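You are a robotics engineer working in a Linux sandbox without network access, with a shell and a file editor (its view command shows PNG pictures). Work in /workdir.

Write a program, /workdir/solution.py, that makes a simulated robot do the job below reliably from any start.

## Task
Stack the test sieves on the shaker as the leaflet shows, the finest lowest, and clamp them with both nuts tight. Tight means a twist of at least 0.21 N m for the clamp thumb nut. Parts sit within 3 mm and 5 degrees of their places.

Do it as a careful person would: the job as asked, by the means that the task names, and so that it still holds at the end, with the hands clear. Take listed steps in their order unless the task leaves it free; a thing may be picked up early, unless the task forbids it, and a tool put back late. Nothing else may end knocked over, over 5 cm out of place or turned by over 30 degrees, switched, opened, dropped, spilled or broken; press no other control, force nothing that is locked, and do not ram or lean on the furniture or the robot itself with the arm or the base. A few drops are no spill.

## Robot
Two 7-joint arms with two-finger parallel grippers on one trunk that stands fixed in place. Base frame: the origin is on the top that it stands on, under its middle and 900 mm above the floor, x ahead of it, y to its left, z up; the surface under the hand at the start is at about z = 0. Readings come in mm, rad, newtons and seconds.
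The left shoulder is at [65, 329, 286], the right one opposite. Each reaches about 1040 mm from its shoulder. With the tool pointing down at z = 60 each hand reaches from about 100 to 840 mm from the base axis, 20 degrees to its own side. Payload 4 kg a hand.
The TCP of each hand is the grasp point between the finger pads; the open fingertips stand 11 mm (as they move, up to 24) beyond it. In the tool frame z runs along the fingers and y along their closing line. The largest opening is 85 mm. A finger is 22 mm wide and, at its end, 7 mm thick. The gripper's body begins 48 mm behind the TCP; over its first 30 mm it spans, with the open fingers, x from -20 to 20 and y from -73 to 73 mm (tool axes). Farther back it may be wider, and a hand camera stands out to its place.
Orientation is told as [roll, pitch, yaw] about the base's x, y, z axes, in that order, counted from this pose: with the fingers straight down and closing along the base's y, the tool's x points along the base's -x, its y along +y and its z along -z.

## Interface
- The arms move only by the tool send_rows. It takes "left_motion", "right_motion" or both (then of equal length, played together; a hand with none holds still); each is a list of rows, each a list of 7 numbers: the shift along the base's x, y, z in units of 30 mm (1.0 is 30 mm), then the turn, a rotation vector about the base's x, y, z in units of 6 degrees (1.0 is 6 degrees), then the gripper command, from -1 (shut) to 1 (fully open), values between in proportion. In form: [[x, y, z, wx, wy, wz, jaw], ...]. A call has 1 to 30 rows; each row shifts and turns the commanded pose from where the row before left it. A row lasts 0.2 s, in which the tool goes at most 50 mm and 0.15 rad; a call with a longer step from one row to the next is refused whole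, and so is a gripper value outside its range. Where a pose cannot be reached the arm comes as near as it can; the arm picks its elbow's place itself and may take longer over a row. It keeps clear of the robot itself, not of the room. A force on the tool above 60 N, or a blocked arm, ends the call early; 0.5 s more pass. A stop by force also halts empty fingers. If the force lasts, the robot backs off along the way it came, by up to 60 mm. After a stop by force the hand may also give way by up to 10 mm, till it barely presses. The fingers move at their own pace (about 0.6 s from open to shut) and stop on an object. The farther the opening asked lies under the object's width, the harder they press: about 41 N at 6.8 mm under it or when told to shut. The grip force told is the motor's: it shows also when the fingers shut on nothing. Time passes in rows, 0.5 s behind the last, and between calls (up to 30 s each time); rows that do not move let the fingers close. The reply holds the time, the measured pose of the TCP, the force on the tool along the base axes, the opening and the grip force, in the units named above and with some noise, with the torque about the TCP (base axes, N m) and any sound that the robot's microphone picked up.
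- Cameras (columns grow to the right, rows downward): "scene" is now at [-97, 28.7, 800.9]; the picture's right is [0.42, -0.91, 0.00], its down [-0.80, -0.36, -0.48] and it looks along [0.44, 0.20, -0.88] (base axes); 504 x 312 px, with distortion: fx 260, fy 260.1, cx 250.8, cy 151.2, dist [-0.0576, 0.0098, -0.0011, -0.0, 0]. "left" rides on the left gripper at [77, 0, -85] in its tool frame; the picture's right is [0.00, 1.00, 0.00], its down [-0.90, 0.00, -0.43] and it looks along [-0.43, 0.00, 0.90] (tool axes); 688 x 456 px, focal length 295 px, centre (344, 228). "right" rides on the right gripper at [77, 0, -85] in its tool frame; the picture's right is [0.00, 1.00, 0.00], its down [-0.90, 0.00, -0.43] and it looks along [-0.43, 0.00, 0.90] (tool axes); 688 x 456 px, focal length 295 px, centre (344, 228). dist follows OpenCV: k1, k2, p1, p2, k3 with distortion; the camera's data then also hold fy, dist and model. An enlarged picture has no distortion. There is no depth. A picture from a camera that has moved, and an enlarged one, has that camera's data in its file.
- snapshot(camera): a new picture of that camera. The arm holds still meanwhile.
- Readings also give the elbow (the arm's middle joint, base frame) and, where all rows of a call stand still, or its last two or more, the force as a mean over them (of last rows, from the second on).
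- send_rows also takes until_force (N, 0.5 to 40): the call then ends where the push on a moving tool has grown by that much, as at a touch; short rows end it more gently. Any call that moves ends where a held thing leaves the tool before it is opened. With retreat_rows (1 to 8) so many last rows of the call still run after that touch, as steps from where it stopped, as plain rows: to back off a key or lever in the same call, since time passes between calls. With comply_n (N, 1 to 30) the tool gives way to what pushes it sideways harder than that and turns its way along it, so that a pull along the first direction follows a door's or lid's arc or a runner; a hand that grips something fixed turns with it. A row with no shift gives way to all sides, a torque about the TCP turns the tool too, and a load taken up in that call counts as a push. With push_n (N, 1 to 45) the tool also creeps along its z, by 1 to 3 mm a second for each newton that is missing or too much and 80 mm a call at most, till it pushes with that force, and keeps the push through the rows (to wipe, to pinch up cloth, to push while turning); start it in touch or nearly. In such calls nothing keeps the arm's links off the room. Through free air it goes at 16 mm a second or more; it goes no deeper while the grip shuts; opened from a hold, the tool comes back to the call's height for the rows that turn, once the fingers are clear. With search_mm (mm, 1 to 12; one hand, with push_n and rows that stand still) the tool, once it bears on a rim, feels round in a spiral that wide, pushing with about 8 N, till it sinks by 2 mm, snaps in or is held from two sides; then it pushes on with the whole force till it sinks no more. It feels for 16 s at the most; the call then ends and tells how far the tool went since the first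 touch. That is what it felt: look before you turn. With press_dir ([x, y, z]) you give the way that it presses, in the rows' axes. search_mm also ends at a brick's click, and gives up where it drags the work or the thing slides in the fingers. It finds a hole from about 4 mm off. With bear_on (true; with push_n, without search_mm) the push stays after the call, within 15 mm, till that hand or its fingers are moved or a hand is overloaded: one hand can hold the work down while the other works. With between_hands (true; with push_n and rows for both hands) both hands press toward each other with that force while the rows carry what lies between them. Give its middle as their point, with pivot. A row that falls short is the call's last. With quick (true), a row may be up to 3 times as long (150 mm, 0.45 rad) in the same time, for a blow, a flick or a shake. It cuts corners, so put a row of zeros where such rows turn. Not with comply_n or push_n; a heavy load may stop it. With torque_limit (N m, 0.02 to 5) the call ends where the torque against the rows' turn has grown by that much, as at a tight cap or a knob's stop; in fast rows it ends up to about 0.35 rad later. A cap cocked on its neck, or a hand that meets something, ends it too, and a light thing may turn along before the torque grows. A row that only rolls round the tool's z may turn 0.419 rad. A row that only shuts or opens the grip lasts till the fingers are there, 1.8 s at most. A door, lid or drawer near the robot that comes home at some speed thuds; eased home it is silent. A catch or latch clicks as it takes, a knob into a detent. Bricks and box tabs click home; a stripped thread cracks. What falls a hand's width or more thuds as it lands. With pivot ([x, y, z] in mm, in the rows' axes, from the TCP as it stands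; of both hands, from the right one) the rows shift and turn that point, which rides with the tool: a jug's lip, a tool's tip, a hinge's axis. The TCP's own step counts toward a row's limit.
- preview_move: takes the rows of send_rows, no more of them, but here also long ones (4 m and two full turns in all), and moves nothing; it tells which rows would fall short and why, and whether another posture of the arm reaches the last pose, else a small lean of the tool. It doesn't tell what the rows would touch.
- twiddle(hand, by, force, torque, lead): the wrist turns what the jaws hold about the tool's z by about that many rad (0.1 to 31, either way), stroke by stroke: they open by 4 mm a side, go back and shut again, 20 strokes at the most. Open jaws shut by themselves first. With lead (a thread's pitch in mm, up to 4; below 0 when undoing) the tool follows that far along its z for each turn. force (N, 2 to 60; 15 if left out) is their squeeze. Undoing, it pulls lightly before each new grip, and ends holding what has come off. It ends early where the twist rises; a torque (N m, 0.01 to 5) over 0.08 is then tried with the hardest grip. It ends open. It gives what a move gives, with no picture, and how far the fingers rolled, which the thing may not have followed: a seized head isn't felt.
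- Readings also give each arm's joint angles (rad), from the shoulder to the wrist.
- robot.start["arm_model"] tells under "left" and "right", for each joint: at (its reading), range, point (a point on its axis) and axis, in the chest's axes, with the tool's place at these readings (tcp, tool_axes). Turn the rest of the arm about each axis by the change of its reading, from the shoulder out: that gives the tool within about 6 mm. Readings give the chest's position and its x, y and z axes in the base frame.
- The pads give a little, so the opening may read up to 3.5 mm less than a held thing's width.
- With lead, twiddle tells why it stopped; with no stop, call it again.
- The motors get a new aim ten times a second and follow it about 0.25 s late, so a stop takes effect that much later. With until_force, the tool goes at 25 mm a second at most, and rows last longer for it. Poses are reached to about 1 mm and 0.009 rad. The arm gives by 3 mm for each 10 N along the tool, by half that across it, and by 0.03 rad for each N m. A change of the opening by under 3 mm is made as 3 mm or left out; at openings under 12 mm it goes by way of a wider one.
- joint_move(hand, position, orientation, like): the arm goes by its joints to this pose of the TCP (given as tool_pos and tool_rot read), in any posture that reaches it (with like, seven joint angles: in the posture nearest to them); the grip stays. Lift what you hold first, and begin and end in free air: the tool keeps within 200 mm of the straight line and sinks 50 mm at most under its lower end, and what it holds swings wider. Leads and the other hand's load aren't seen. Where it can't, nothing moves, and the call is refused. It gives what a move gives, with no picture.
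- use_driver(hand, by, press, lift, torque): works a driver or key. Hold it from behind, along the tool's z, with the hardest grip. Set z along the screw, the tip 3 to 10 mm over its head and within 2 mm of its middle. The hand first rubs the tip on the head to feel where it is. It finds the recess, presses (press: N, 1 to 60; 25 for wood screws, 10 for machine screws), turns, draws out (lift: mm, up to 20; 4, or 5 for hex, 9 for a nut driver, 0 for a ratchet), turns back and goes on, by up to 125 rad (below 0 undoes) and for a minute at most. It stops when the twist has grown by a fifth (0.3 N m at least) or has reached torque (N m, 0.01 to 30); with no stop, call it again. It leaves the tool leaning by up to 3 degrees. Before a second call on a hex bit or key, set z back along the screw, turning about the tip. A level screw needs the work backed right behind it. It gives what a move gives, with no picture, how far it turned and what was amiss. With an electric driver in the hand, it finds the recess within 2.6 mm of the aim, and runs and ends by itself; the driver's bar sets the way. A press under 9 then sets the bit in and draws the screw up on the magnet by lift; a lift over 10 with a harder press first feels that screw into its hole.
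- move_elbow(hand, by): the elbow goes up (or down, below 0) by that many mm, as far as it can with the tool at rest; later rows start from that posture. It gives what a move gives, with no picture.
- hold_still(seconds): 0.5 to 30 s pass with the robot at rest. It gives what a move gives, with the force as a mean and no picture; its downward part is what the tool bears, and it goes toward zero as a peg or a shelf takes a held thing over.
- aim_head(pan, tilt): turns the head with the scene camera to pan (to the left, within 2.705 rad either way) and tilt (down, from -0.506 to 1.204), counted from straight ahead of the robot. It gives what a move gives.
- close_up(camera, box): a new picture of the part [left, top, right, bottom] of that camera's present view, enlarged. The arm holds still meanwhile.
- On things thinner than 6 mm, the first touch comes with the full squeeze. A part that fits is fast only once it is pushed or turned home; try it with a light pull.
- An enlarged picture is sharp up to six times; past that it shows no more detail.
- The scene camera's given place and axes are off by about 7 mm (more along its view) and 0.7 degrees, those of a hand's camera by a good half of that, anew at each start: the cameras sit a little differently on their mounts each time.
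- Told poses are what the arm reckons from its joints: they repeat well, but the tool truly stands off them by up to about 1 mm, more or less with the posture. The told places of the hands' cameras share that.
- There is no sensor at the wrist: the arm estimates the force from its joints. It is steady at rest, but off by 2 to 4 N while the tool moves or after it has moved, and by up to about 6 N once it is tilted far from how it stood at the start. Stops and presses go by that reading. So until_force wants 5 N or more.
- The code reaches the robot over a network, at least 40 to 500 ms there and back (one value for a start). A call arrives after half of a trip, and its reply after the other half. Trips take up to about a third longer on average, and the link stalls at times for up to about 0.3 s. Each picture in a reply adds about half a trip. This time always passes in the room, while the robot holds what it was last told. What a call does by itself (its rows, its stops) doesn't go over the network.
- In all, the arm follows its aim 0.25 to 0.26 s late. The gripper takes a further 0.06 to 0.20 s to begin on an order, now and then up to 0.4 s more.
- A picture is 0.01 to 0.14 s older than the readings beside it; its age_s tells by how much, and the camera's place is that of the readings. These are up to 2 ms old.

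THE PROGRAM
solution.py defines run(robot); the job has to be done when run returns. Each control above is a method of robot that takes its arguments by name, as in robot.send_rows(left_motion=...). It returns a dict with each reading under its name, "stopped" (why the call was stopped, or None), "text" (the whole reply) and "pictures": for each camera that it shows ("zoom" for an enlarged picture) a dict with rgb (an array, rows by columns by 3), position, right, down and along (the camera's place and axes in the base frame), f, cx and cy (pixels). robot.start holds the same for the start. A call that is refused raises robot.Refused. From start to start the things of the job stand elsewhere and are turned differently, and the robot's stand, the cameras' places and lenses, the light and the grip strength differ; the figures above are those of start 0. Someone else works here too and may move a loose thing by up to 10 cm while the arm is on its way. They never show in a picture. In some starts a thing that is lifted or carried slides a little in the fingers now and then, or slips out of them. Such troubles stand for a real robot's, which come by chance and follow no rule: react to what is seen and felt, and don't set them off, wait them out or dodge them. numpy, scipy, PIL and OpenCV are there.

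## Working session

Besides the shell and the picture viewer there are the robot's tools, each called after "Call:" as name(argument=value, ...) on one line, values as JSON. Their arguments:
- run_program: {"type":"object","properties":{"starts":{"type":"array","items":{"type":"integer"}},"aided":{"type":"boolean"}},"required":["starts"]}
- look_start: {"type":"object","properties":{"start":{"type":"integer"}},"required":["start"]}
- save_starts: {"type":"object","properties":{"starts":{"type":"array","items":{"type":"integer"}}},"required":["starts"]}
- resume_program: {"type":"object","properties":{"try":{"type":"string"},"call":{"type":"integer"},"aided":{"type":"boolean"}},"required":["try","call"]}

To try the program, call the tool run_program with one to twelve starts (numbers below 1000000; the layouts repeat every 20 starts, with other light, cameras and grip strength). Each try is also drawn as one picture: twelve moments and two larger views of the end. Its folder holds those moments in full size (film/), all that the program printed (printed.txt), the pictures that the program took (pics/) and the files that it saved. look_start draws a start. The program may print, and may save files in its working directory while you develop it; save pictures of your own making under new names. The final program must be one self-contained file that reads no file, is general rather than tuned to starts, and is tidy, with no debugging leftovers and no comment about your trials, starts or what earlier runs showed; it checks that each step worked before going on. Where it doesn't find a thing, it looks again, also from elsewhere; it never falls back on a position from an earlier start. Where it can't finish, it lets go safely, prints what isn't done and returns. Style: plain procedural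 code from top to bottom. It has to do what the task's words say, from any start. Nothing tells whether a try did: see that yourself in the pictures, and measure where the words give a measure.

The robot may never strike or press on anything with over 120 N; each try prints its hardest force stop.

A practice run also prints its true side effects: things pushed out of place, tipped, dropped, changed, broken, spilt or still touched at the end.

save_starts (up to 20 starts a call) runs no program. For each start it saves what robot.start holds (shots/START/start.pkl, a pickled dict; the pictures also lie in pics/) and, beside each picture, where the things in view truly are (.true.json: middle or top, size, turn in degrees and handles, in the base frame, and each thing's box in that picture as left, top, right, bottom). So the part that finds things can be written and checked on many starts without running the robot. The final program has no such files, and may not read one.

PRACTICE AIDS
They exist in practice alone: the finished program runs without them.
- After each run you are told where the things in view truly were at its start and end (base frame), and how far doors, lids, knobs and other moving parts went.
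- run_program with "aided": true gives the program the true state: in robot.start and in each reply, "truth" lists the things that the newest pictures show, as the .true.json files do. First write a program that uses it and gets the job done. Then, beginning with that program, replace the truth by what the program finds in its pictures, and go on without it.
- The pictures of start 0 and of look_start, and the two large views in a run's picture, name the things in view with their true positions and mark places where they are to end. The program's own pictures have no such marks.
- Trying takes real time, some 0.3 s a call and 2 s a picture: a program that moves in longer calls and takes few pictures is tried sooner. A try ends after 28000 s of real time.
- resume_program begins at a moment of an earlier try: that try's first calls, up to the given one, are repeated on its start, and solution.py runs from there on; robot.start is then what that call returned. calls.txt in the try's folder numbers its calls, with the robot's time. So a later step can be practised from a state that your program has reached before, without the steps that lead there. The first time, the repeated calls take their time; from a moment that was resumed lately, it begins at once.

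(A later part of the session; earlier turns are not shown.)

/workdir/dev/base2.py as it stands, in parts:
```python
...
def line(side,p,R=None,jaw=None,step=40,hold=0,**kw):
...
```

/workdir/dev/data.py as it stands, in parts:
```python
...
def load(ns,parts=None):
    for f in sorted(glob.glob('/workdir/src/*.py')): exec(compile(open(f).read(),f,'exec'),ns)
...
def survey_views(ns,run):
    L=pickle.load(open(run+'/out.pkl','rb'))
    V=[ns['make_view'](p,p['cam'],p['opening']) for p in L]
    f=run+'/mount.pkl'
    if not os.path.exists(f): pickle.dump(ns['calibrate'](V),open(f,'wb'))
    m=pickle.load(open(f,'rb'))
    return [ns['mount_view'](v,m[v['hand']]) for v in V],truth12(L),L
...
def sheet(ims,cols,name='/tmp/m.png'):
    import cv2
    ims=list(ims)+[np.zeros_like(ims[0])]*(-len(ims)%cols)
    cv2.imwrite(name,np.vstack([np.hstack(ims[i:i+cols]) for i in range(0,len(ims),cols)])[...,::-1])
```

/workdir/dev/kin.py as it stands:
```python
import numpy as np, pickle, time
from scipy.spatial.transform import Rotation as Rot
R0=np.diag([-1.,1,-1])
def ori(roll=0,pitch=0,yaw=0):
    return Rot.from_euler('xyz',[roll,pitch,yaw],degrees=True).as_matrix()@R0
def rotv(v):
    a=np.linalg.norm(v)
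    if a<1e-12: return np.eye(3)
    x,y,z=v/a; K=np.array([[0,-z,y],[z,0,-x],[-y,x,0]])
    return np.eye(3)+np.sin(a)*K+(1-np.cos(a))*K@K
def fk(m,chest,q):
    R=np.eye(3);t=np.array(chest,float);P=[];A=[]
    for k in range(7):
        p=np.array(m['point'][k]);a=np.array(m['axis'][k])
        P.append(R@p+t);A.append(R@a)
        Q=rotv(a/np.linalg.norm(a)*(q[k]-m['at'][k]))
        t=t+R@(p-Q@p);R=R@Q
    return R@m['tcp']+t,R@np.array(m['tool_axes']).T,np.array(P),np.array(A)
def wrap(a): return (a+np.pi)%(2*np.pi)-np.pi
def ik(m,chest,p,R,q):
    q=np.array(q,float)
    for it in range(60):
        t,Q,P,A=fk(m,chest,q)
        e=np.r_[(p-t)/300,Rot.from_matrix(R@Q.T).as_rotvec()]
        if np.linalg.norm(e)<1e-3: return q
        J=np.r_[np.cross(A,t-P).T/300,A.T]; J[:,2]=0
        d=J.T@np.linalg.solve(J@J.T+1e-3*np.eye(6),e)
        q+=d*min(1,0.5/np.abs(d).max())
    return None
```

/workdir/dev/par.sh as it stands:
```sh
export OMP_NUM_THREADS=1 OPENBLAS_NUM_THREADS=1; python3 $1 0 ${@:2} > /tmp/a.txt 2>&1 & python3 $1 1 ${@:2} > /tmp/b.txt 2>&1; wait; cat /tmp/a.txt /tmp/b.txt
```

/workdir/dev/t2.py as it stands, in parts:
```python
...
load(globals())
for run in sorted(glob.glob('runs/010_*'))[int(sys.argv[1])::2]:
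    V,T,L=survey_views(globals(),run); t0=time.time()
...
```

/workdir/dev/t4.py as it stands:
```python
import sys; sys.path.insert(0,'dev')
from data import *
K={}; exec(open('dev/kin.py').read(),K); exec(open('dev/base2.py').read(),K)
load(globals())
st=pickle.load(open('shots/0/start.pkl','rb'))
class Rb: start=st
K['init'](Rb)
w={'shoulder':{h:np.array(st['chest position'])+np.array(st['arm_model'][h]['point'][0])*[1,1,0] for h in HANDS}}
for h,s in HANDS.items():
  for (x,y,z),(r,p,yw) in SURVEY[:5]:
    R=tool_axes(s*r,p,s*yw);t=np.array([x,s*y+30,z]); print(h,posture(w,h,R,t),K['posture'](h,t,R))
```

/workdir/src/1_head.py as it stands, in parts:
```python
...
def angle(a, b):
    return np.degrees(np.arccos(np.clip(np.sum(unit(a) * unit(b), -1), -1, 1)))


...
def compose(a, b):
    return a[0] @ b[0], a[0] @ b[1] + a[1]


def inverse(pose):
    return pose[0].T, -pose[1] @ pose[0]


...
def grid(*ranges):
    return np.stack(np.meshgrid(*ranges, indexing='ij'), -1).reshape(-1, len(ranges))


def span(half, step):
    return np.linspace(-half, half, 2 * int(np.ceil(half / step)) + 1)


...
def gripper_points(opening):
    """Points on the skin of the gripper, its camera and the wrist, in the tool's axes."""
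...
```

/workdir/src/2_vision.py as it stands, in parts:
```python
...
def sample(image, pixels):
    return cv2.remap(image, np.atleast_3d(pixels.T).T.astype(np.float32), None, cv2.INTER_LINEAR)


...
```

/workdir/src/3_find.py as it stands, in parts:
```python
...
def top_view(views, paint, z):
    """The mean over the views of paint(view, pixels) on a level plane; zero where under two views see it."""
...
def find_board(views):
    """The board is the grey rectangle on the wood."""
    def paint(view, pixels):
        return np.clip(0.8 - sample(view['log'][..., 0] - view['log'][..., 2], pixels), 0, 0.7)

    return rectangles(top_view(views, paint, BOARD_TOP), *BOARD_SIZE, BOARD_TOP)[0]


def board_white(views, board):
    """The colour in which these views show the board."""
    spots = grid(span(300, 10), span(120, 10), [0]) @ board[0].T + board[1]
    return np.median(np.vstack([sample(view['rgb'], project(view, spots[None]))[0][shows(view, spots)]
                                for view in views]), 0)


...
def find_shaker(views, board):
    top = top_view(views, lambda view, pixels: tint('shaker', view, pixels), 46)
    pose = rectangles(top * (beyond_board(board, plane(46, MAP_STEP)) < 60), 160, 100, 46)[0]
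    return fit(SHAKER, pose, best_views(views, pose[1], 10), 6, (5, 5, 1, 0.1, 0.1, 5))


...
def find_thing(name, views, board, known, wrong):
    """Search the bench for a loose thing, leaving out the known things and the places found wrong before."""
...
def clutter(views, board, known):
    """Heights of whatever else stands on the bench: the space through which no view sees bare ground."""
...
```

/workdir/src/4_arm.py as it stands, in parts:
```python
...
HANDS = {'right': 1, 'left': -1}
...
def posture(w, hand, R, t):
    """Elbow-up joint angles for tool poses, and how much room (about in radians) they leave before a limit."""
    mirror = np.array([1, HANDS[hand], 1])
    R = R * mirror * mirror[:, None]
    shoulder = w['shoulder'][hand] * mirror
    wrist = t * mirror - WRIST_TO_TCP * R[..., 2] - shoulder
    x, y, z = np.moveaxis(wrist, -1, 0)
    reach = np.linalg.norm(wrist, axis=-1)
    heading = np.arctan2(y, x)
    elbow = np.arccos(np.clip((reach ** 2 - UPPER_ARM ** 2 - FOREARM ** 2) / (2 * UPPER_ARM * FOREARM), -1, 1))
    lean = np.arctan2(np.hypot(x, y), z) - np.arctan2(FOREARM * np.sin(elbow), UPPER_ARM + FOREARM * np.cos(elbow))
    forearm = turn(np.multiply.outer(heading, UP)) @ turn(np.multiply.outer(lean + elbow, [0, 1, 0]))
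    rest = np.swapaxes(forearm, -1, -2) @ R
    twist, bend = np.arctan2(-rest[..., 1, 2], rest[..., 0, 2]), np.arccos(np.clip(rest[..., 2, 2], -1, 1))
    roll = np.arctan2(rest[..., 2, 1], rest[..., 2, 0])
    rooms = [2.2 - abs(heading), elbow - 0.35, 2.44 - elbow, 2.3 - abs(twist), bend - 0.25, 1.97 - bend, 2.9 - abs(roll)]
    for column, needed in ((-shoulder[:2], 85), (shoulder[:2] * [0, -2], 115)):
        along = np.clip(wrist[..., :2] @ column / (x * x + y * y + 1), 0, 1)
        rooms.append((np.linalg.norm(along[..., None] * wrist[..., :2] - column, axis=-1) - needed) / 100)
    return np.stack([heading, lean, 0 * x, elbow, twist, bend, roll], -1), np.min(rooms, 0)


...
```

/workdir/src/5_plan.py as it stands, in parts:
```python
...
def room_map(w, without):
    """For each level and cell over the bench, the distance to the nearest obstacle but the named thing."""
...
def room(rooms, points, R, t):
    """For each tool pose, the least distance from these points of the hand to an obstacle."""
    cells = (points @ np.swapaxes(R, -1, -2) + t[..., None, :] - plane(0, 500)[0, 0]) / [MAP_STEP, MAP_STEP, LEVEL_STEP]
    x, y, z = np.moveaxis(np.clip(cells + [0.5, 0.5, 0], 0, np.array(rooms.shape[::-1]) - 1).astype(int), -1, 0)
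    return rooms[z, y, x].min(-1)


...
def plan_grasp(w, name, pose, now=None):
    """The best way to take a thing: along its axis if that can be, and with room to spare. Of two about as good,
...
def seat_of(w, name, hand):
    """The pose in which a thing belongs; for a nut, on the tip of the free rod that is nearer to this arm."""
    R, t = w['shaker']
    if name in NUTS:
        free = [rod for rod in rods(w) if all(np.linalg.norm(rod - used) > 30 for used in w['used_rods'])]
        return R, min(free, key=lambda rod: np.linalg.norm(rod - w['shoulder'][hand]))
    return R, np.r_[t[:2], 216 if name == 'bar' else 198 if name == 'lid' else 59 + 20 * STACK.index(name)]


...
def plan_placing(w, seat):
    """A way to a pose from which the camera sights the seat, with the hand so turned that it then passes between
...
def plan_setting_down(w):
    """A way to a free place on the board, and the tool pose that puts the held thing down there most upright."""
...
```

```bash
cd /workdir; sed -i 's/twist, bend = np.arctan2(rest\[..., 1, 2\]/twist, bend = np.arctan2(-rest[..., 1, 2]/; s/roll = np.arctan2(-rest\[..., 2, 1\]/roll = np.arctan2(rest[..., 2, 1]/' src/4_arm.py; python3 dev/t4.py | head -2
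cat > dev/t5.py <<'E'
import sys; sys.path.insert(0,'dev')
from data import *
load(globals())
ims=[]
for run in sorted(glob.glob('runs/010_*'))[int(sys.argv[1])::2]:
    f=run+'/w.pkl'
    if not os.path.exists(f):
        V,T,L=survey_views(globals(),run)
        w={'shoulder':{h:np.array([60,-330.*s,285.7]) for h,s in HANDS.items()},'placed':[],'used_rods':[],'failed':{},'things':{}}
        w['board']=find_board(V)
        wh={h:board_white([v for v in V if v['hand']==h],w['board']) for h in HANDS}
        for v in V: v['white']=wh[v['hand']]
        w['shaker']=find_shaker(V,w['board'])[0]
        for n in [*SIEVE_HUES,'bar','lid','pan',*NUTS]: w['things'][n]=find_thing(n,V,w['board'],{'shaker':w['shaker'],**w['things']},[])
        R,t=w['things']['bar']; w['rests']=grid([-43,-40,-37,37,40,43],span(18,3),[-5])@R.T+t
        w['clutter']=clutter(V,w['board'],w['things']); w['rgb']=np.dstack([top_view(V,lambda v,p:sample(v['rgb'][...,c],p),20) for c in range(3)]).astype(np.uint8)
        w['T']=T; pickle.dump(w,open(f,'wb'))
    w=pickle.load(open(f,'rb')); s=run[-2:]; t0=time.time(); im=w['rgb'].copy()
    im[...,2]=np.where(w['clutter']>0,np.clip(120+w['clutter']/2,0,255),im[...,2]); im[...,0]=np.where(w['clutter']>0,np.clip(w['clutter'],0,255),im[...,0])
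    for n in [*STACK,'bar',*NUTS]:
        pose=w['things'][n]
        try:
            p=plan_grasp(w,n,pose); R,t=p['grasp']; fr=room(room_map(w,n),gripper_points(p['opening']),R,t)
            s+='|%s %d° %s l%d s%d r%d'%(n[:4],angle(pose[0][:,2],UP),p['hand'][0],round(angle(R[:,2],-pose[0][:,2])),round(angle(R[:,2],-UP)),fr)
            px=lambda q:tuple(int(x) for x in ((R@q+t)[:2]-[-60,-620])/2)
            c=(255,0,0) if p['hand']=='left' else (0,160,0)
            cv2.line(im,px([0,-p['opening']/2-31,-25]),px([0,p['opening']/2+31,-25]),c,1); cv2.line(im,px([0,0,0]),px([96,0,-100]),c,1)
            w['held']={'name':n,'hand':p['hand'],'width':p['width'],'pose':compose(inverse(p['grasp']),pose)}
            del w['things'][n]
            way=plan_placing(w,seat_of(w,n,p['hand']))
            if way is None:
                way,g=plan_setting_down(w); s+=' DOWN%d'%angle(g[0]@w['held']['pose'][0][:,2],UP)
        except Trouble as e: s+='|%s %s'%(n[:4],e); w['things'].pop(n,0)
        w['placed'].append(n)
    print(s,'%.0fs'%(time.time()-t0)); ims.append(im[60:-30,40:])
sheet(ims,6,f'/tmp/m{sys.argv[1]}.png')
E
bash dev/par.sh dev/t5.py; python3 -c "
import cv2,numpy as np
cv2.imwrite('/tmp/m.png',cv2.resize(np.vstack([cv2.imread(f'/tmp/m{k}.png') for k in (0,1)]),None,fx=.9,fy=.9))"
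```

```text
right (array([ 0.33,  0.43,  0.  ,  1.29, -0.11,  1.75,  2.81]), np.float64(0.09423946289471319)) [ 0.33  0.43  0.    1.29 -0.11  1.75  2.81]
right (array([ 0.45,  0.12,  0.  ,  1.78, -0.53,  1.14,  2.49]), np.float64(0.41442807192590836)) [ 0.45  0.12  0.    1.78 -0.53  1.14  2.49]
Traceback (most recent call last):
  File "/workdir/dev/t5.py", line 14, in <module>
    for n in [*SIEVE_HUES,'bar','lid','pan',*NUTS]: w['things'][n]=find_thing(n,V,w['board'],{'shaker':w['shaker'],**w['things']},[])
                                                                   ~~~~~~~~~~^^^^^^^^^^^^^^^^^^^^^^^^^^^^^^^^^^^^^^^^^^^^^^^^^^^^^^^^
  File "/workdir/src/3_find.py", line 163, in find_thing
    allowed = footprints(known, 2) * np.clip(1.3 - beyond_board(board, cells) / 250, 0, 1)
              ~~~~~~~~~~^^^^^^^^^^
  File "/workdir/src/3_find.py", line 154, in footprints
    filled = (body(shape_of(name), pose)[:, :2] - cells[0, 0, :2]) / MAP_STEP
              ~~~~^^^^^^^^^^^^^^^^^^^^^^
  File "/workdir/src/3_find.py", line 112, in body
    return np.vstack([points[inside(shape, points, -0.1)], shape['points']]) @ pose[0].T + pose[1]
                                                                               ~~~~^^^
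TypeError: 'NoneType' object is not subscriptable
Traceback (most recent call last):
  File "/workdir/dev/t5.py", line 14, in <module>
    for n in [*SIEVE_HUES,'bar','lid','pan',*NUTS]: w['things'][n]=find_thing(n,V,w['board'],{'shaker':w['shaker'],**w['things']},[])
                                                                   ~~~~~~~~~~^^^^^^^^^^^^^^^^^^^^^^^^^^^^^^^^^^^^^^^^^^^^^^^^^^^^^^^^
  File "/workdir/src/3_find.py", line 163, in find_thing
    allowed = footprints(known, 2) * np.clip(1.3 - beyond_board(board, cells) / 250, 0, 1)
              ~~~~~~~~~~^^^^^^^^^^
  File "/workdir/src/3_find.py", line 154, in footprints
    filled = (body(shape_of(name), pose)[:, :2] - cells[0, 0, :2]) / MAP_STEP
              ~~~~^^^^^^^^^^^^^^^^^^^^^^
  File "/workdir/src/3_find.py", line 112, in body
    return np.vstack([points[inside(shape, points, -0.1)], shape['points']]) @ pose[0].T + pose[1]
                                                                               ~~~~^^^
TypeError: 'NoneType' object is not subscriptable[ WARN:0@0.009] global loadsave.cpp:275 findDecoder imread_('/tmp/m0.png'): can't open/read file: check file path/integrity
[ WARN:0@0.009] global loadsave.cpp:275 findDecoder imread_('/tmp/m1.png'): can't open/read file: check file path/integrity
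Traceback (most recent call last):
  File "<string>", line 3, in <module>
    cv2.imwrite('/tmp/m.png',cv2.resize(np.vstack([cv2.imread(f'/tmp/m{k}.png') for k in (0,1)]),None,fx=.9,fy=.9))
                             ~~~~~~~~~~^^^^^^^^^^^^^^^^^^^^^^^^^^^^^^^^^^^^^^^^^^^^^^^^^^^^^^^^^^^^^^^^^^^^^^^^^^^
cv2.error: OpenCV(4.12.0) :-1: error: (-5:Bad argument) in function 'resize'
> Overload resolution failed:
>  - src data type = object is not supported
>  - Expected Ptr<cv::UMat> for argument 'src'
```

View /tmp/m.png

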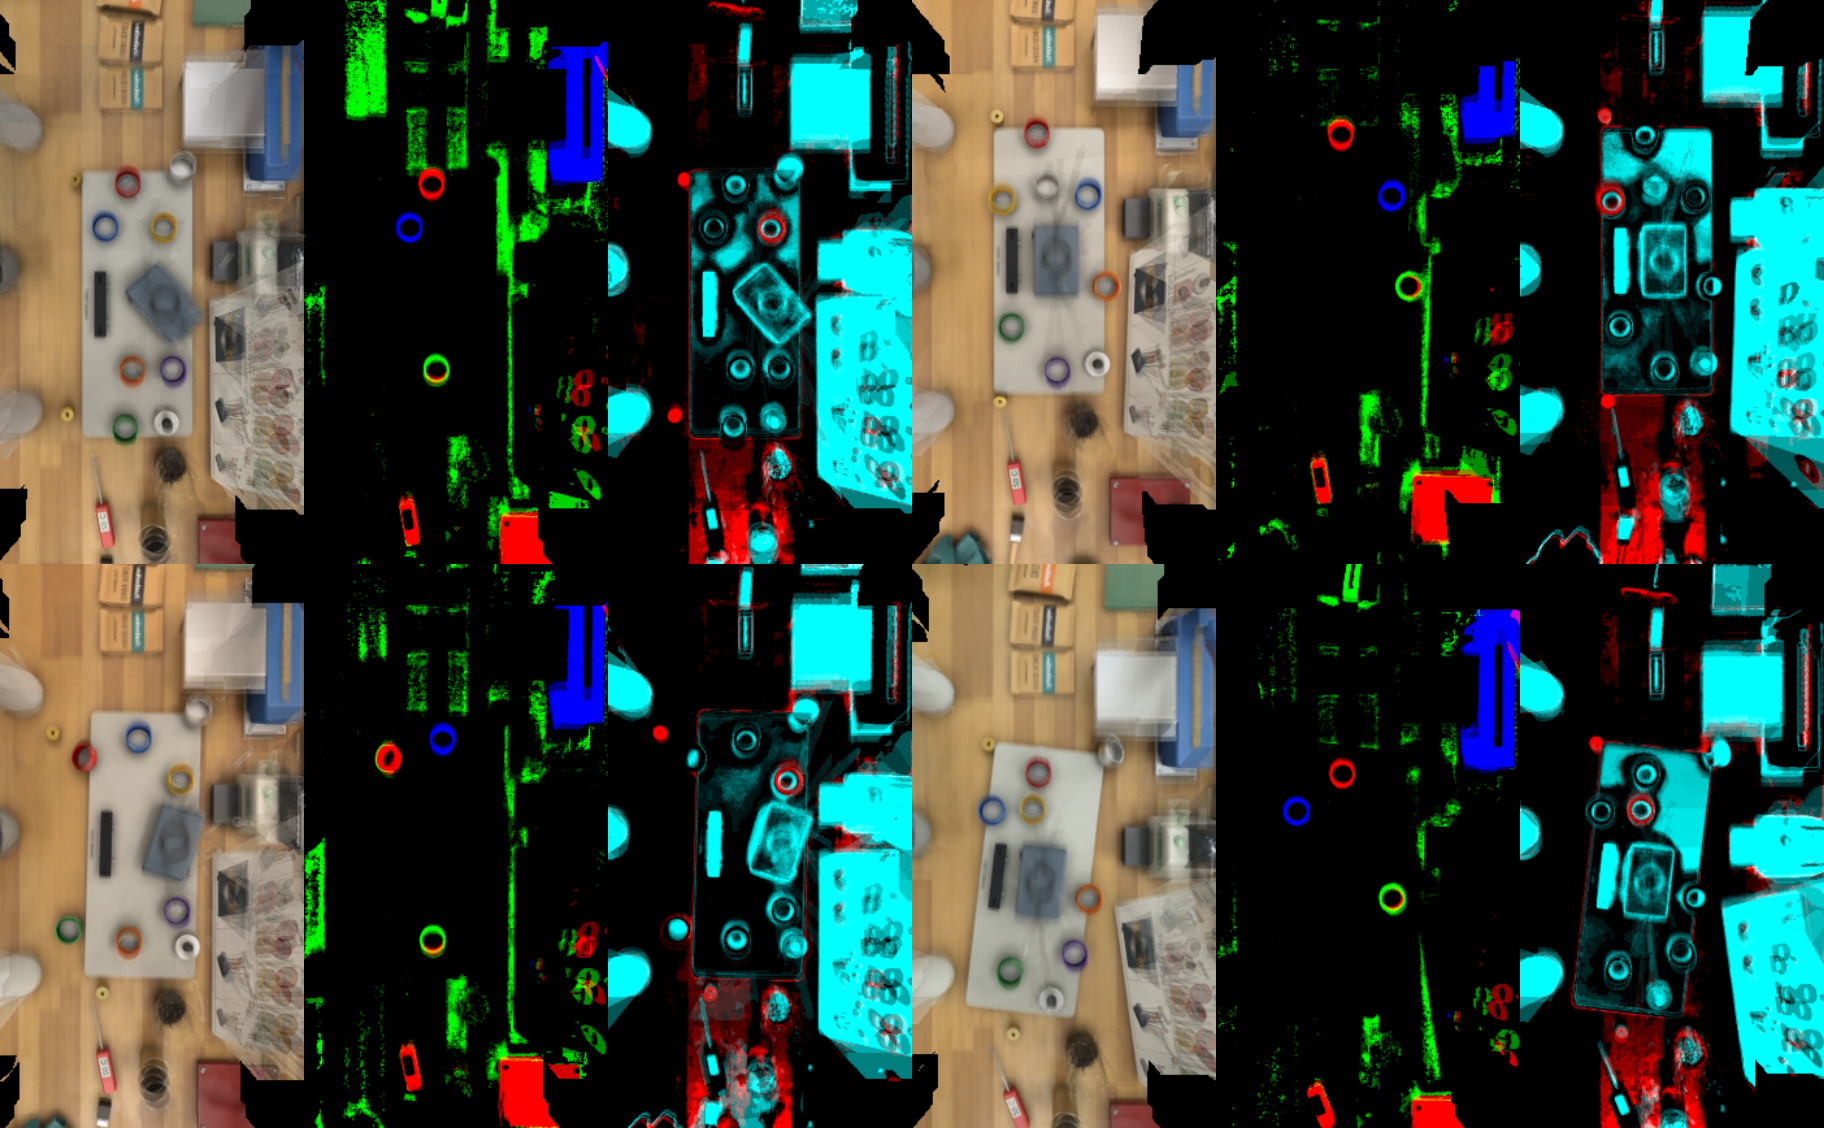

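```bash
cd /workdir && ls -la . src dev && wc -l src/*.py && cat src/1_head.py
```

```text
.:
total 44
drwxr-xr-x  8 agent agent 4096 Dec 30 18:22 .
drwxr-xr-x 22 root  root  4096 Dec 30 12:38 ..
drwxr-xr-x  2 agent agent 4096 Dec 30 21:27 dev
drwxr-xr-x  2 agent agent 4096 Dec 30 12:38 pics
drwxr-xr-x 23 agent agent 4096 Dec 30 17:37 runs
drwxr-xr-x 22 agent agent 4096 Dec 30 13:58 shots
-rw-r--r--  1 agent agent 4766 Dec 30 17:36 solution.py
drwxr-xr-x  2 agent agent 4096 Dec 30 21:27 src
drwxr-xr-x  3 agent agent 4096 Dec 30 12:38 start0

dev:
total 8760
drwxr-xr-x 2 agent agent    4096 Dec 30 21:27 .
drwxr-xr-x 8 agent agent    4096 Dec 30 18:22 ..
-rw-r--r-- 1 agent agent    1221 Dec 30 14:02 base.py
-rw-r--r-- 1 agent agent    2940 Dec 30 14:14 base2.py
-rw-r--r-- 1 agent agent    4406 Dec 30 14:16 cal.py
-rw-r--r-- 1 agent agent     757 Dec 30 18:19 cal2.py
-rw-r--r-- 1 agent agent     256 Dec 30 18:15 calall.py
-rw-r--r-- 1 agent agent    1187 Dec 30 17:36 cover.py
-rw-r--r-- 1 agent agent    1240 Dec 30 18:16 crops.py
-rw-r--r-- 1 agent agent    1747 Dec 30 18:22 data.py
-rw-r--r-- 1 agent agent    1159 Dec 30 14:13 kin.py
-rw-r--r-- 1 agent agent  893501 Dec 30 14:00 leaf.png
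-rw-r--r-- 1 agent agent 1670030 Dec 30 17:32 m.png
-rw-r--r-- 1 agent agent 5121604 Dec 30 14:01 m2.png
-rw-r--r-- 1 agent agent     558 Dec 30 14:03 mont.py
-rw-r--r-- 1 agent agent     160 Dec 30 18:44 par.sh
-rw-r--r-- 1 agent agent 1188327 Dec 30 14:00 r0.png
-rw-r--r-- 1 agent agent     667 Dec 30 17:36 run_survey.py
-rw-r--r-- 1 agent agent    1808 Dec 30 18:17 stats.py
-rw-r--r-- 1 agent agent    1000 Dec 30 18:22 t1.py
-rw-r--r-- 1 agent agent    1043 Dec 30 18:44 t2.py
-rw-r--r-- 1 agent agent     601 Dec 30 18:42 t3.py
-rw-r--r-- 1 agent agent     507 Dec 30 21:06 t4.py
-rw-r--r-- 1 agent agent    2392 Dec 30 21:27 t5.py

src:
total 80
drwxr-xr-x 2 agent agent  4096 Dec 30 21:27 .
drwxr-xr-x 8 agent agent  4096 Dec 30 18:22 ..
-rw-r--r-- 1 agent agent  8572 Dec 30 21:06 1_head.py
-rw-r--r-- 1 agent agent 11961 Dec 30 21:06 2_vision.py
-rw-r--r-- 1 agent agent  9920 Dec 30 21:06 3_find.py
-rw-r--r-- 1 agent agent  5909 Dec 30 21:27 4_arm.py
-rw-r--r-- 1 agent agent  9941 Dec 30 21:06 5_plan.py
-rw-r--r-- 1 agent agent 13389 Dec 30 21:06 6_job.py
  199 src/1_head.py
  218 src/2_vision.py
  205 src/3_find.py
  132 src/4_arm.py
  183 src/5_plan.py
  314 src/6_job.py
 1251 total
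"""Stack the test sieves on the shaker, finest lowest, and clamp them with the bar and both nuts.

Lengths are in mm. A pose is a pair (R, t): three axes as columns, and a place, in the base frame.
The hand cameras survey the bench and are calibrated on it; every part is found by fitting the edges
of its known shape to the pictures, and is measured again in the hand before it is put in place.
"""
import cv2
import numpy as np
from numpy.lib.stride_tricks import sliding_window_view
from scipy.spatial.transform import Rotation

UP = np.array([0.0, 0.0, 1.0])
FINGERS_DOWN = np.diag([-1.0, 1.0, -1.0])
CAMERA_PLACE = np.array([76.8, 0.0, -84.1])
CAMERA_AXES = np.array([[0, -0.9028, -0.4301], [1, 0, 0], [0, -0.4301, 0.9028]])

BOARD_SIZE, BOARD_TOP = (620, 260), 12.0
ROD_OFFSET, ROD_TOP = 58.0, 235.0
SIEVE_HUES = {'200 um sieve': 260, '400 um sieve': 220, '600 um sieve': 131,
              '800 um sieve': 47, '1000 um sieve': 24, '1200 um sieve': 2}
STACK = ['pan', *SIEVE_HUES, 'lid']
NUTS = ['first nut', 'second nut']


class Trouble(Exception):
    """A step that did not work."""


# ---------------------------------------------------------------- geometry

def unit(v):
    return v / np.maximum(np.linalg.norm(v, axis=-1, keepdims=True), 1e-9)


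def turn(vector):
    return Rotation.from_rotvec(vector).as_matrix()


def yawed(degrees):
    return turn(np.multiply.outer(np.radians(degrees), UP))


def angle(a, b):
    return np.degrees(np.arccos(np.clip(np.sum(unit(a) * unit(b), -1), -1, 1)))


def aligning(a, b):
    """The smallest turn that takes direction a to direction b."""
    axis = np.cross(a, b) + [1e-7, 0, 0]
    return turn(unit(axis) * np.radians(angle(a, b))[..., None])


def compose(a, b):
    return a[0] @ b[0], a[0] @ b[1] + a[1]


def inverse(pose):
    return pose[0].T, -pose[1] @ pose[0]


def shifted(pose, by):
    return pose[0], pose[1] + by


def tool_axes(roll, pitch, yaw):
    return Rotation.from_euler('xyz', [roll, pitch, yaw], degrees=True).as_matrix() @ FINGERS_DOWN


def directions(step, lean=180):
    """Directions about step degrees apart that lean up to so many degrees from straight up."""
    found = []
    for tilt in np.radians(np.arange(0, lean + 1, step)):
        count = max(1, round(360 * np.sin(tilt) / step))
        around = np.arange(count) * 2 * np.pi / count
        found += [[np.sin(tilt) * np.cos(a), np.sin(tilt) * np.sin(a), np.cos(tilt)] for a in around]
    return np.array(found)


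def grid(*ranges):
    return np.stack(np.meshgrid(*ranges, indexing='ij'), -1).reshape(-1, len(ranges))


def span(half, step):
    return np.linspace(-half, half, 2 * int(np.ceil(half / step)) + 1)


# ---------------------------------------------------------------- shapes

def make_shape(tubes=(), slabs=(), circles=(), barrels=(), frames=(), step=4.0):
    """A solid and its edges, in the part's own axes, with z up through its middle.

    tubes (x, inner radius, outer radius, bottom, top) and slabs (half length, half width, bottom, top)
    are the solid; circles (x, radius, z), frames (half length, half width, z) and the sides of
    barrels (x, radius, bottom, top) are the lines that show in a picture.
    """
    points, tangents = [], []
    for x, radius, z in circles:
        a = np.linspace(0, 2 * np.pi, max(12, round(2 * np.pi * radius / step)), endpoint=False)
        points.append(np.c_[x + radius * np.cos(a), radius * np.sin(a), np.full(len(a), z)])
        tangents.append(np.c_[-np.sin(a), np.cos(a), np.zeros(len(a))])
    for length, width, z in frames:
        for side, along in ((grid(span(length - step, step), [-width, width], [z]), [1, 0, 0]),
                            (grid([-length, length], span(width - step, step), [z]), [0, 1, 0])):
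            points.append(side)
            tangents.append(np.tile(along, (len(side), 1)))
    sides = [(x, radius * hand, (bottom + top) / 2 + z) for x, radius, bottom, top in barrels
             for z in span((top - bottom) / 2 - 2, step) for hand in (-1, 1)]
    points = np.vstack(points)
    return {'tubes': tubes, 'slabs': slabs, 'points': points, 'tangents': np.vstack(tangents),
            'sides': np.array(sides).reshape(-1, 3), 'size': np.linalg.norm(points, axis=1).max()}


SIEVE = make_shape(
    tubes=[(0, 26.2, 29, -7, 13), (0, 0, 25.5, -13, -7)], barrels=[(0, 29, -7, 13)],
    circles=[(0, 29, 13), (0, 26.2, 13), (0, 29, -7), (0, 26.2, -7), (0, 25.5, -13)])
LID = make_shape(
    tubes=[(0, 0, 29, -6, -2), (0, 0, 25.5, -12, -6), (0, 0, 11.5, -2, 12)], barrels=[(0, 11.5, -2, 12)],
    circles=[(0, 29, -2), (0, 29, -6), (0, 11.5, 12), (0, 11.5, -2), (0, 25.5, -12)], step=3.5)
NUT = make_shape(
    tubes=[(0, 4.2, 15, -4.5, 7.5), (0, 4.2, 8, -7.5, -4.5)], barrels=[(0, 15, -4.5, 7.5)],
    circles=[(0, 15, 7.5), (0, 15, -4.5), (0, 4.2, 7.5), (0, 8, -7.5), (0, 8, -4.5), (0, 4.2, -7.5)], step=2.0)
BAR = make_shape(
    slabs=[(74, 13, -5, 5)], frames=[(74, 13, 5), (74, 13, -5)],
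    circles=[(x, 5, z) for x in (-ROD_OFFSET, ROD_OFFSET) for z in (-5, 5)])
SHAKER = make_shape(
    slabs=[(80, 50, -34, 0)], tubes=[(0, 26.2, 32.2, 0, 6)], frames=[(80, 50, -2)],
    circles=[(0, 26.2, 6), (0, 32.2, 6), (0, 32.2, 0), (0, 26.2, 0)],
    barrels=[(x, 6, 10, 160) for x in (-ROD_OFFSET, ROD_OFFSET)], step=6.0)


def rod_tips(*offsets):
    return make_shape(tubes=[(x, 0, 4, -24, -1) for x in offsets], barrels=[(x, 4, -14, -1) for x in offsets],
                      circles=[(x, radius, z) for x in offsets for radius, z in ((3, 0), (4, -1))], step=0.8)


ONE_TIP, BOTH_TIPS = rod_tips(0), rod_tips(-ROD_OFFSET, ROD_OFFSET)


def shape_of(name):
    return NUT if name in NUTS else {'lid': LID, 'bar': BAR, 'shaker': SHAKER}.get(name, SIEVE)


def inside(shape, points, skin=0.15):
    x, y, z = np.moveaxis(points, -1, 0)
    found = np.zeros(x.shape, bool)
    for middle, inner, outer, bottom, top in shape['tubes']:
        radius = np.hypot(x - middle, y)
        found |= (radius > (inner and inner + skin)) & (radius < outer - skin) & (z > bottom + skin) & (z < top - skin)
    for length, width, bottom, top in shape['slabs']:
        found |= (abs(x) < length - skin) & (abs(y) < width - skin) & (z > bottom + skin) & (z < top - skin)
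    return found


def outline(shape, eyes):
    """For each eye (in the part's axes): points on the edges, their tangents, and which of them it sees."""
    x, radius, z = shape['sides'].T
    bearing = np.arctan2(eyes[:, 1:2], eyes[:, :1] - x)
    bearing = bearing + np.arccos(np.clip(radius / np.hypot(eyes[:, 1:2], eyes[:, :1] - x + 1e-6), -1, 1))
    sides = np.stack([x + radius * np.cos(bearing), radius * np.sin(bearing), z + 0 * bearing], -1)
    fixed = np.broadcast_to(shape['points'], (len(eyes), *shape['points'].shape))
    points = np.concatenate([fixed, sides], 1).astype(np.float32)
    tangents = np.vstack([shape['tangents'], np.tile(UP, (len(x), 1))])
    rays = unit(eyes[:, None] - points).astype(np.float32)
    seen = np.ones(points.shape[:2], bool)
    for distance in (1, 2, 3.5, *np.arange(5, 58, 2.5)):
        seen &= ~inside(shape, points + np.float32(distance) * rays)
    return points, tangents, seen


def fingertip(opening):
    """How far the fingertips stand beyond the TCP."""
    return np.sqrt(57.0 ** 2 - (opening / 2 - 4.9) ** 2) - 32.5


def finger_boxes(opening):
    """Fingers, knuckles and palm as boxes (lowest corner, highest corner) in the tool's axes."""
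    gap, tip = opening / 2, fingertip(opening)
    half = [([-11, gap, -30], [11, gap + 7.5, tip]),
            ([-11, gap, -30], [11, gap + 14, tip - 7]),
            ([-19, gap, -50], [19, min(gap + 31, 73), tip - 42]),
            ([-20, 0, -75], [20, max(gap + 25, 62), -34])]
    mirrored = [([low[0], -high[1], low[2]], [high[0], -low[1], high[2]]) for low, high in half]
    return np.array(half + mirrored, float)


def gripper_points(opening):
    """Points on the skin of the gripper, its camera and the wrist, in the tool's axes."""
    boxes = [*finger_boxes(opening), ([37, -12, -116], [96, 12, -84]), ([-54, -16, -121], [-37, 16, -85]),
             ([44, -45, -169], [76, 45, -137])]
    parts = []
    for low, high in boxes:
        points = grid(*[np.linspace(a, b, int((b - a) / 9) + 2) for a, b in zip(low, high)])
        parts.append(points[((points == low) | (points == high)).any(1)])
    ring = yawed(np.arange(0, 360, 12))[:, :, 0]
    for radius, heights in ((37, np.arange(-150, -60, 14)), (45, np.arange(-330, -150, 25))):
        parts += [ring * radius + UP * z for z in heights]
    return np.vstack(parts)
```

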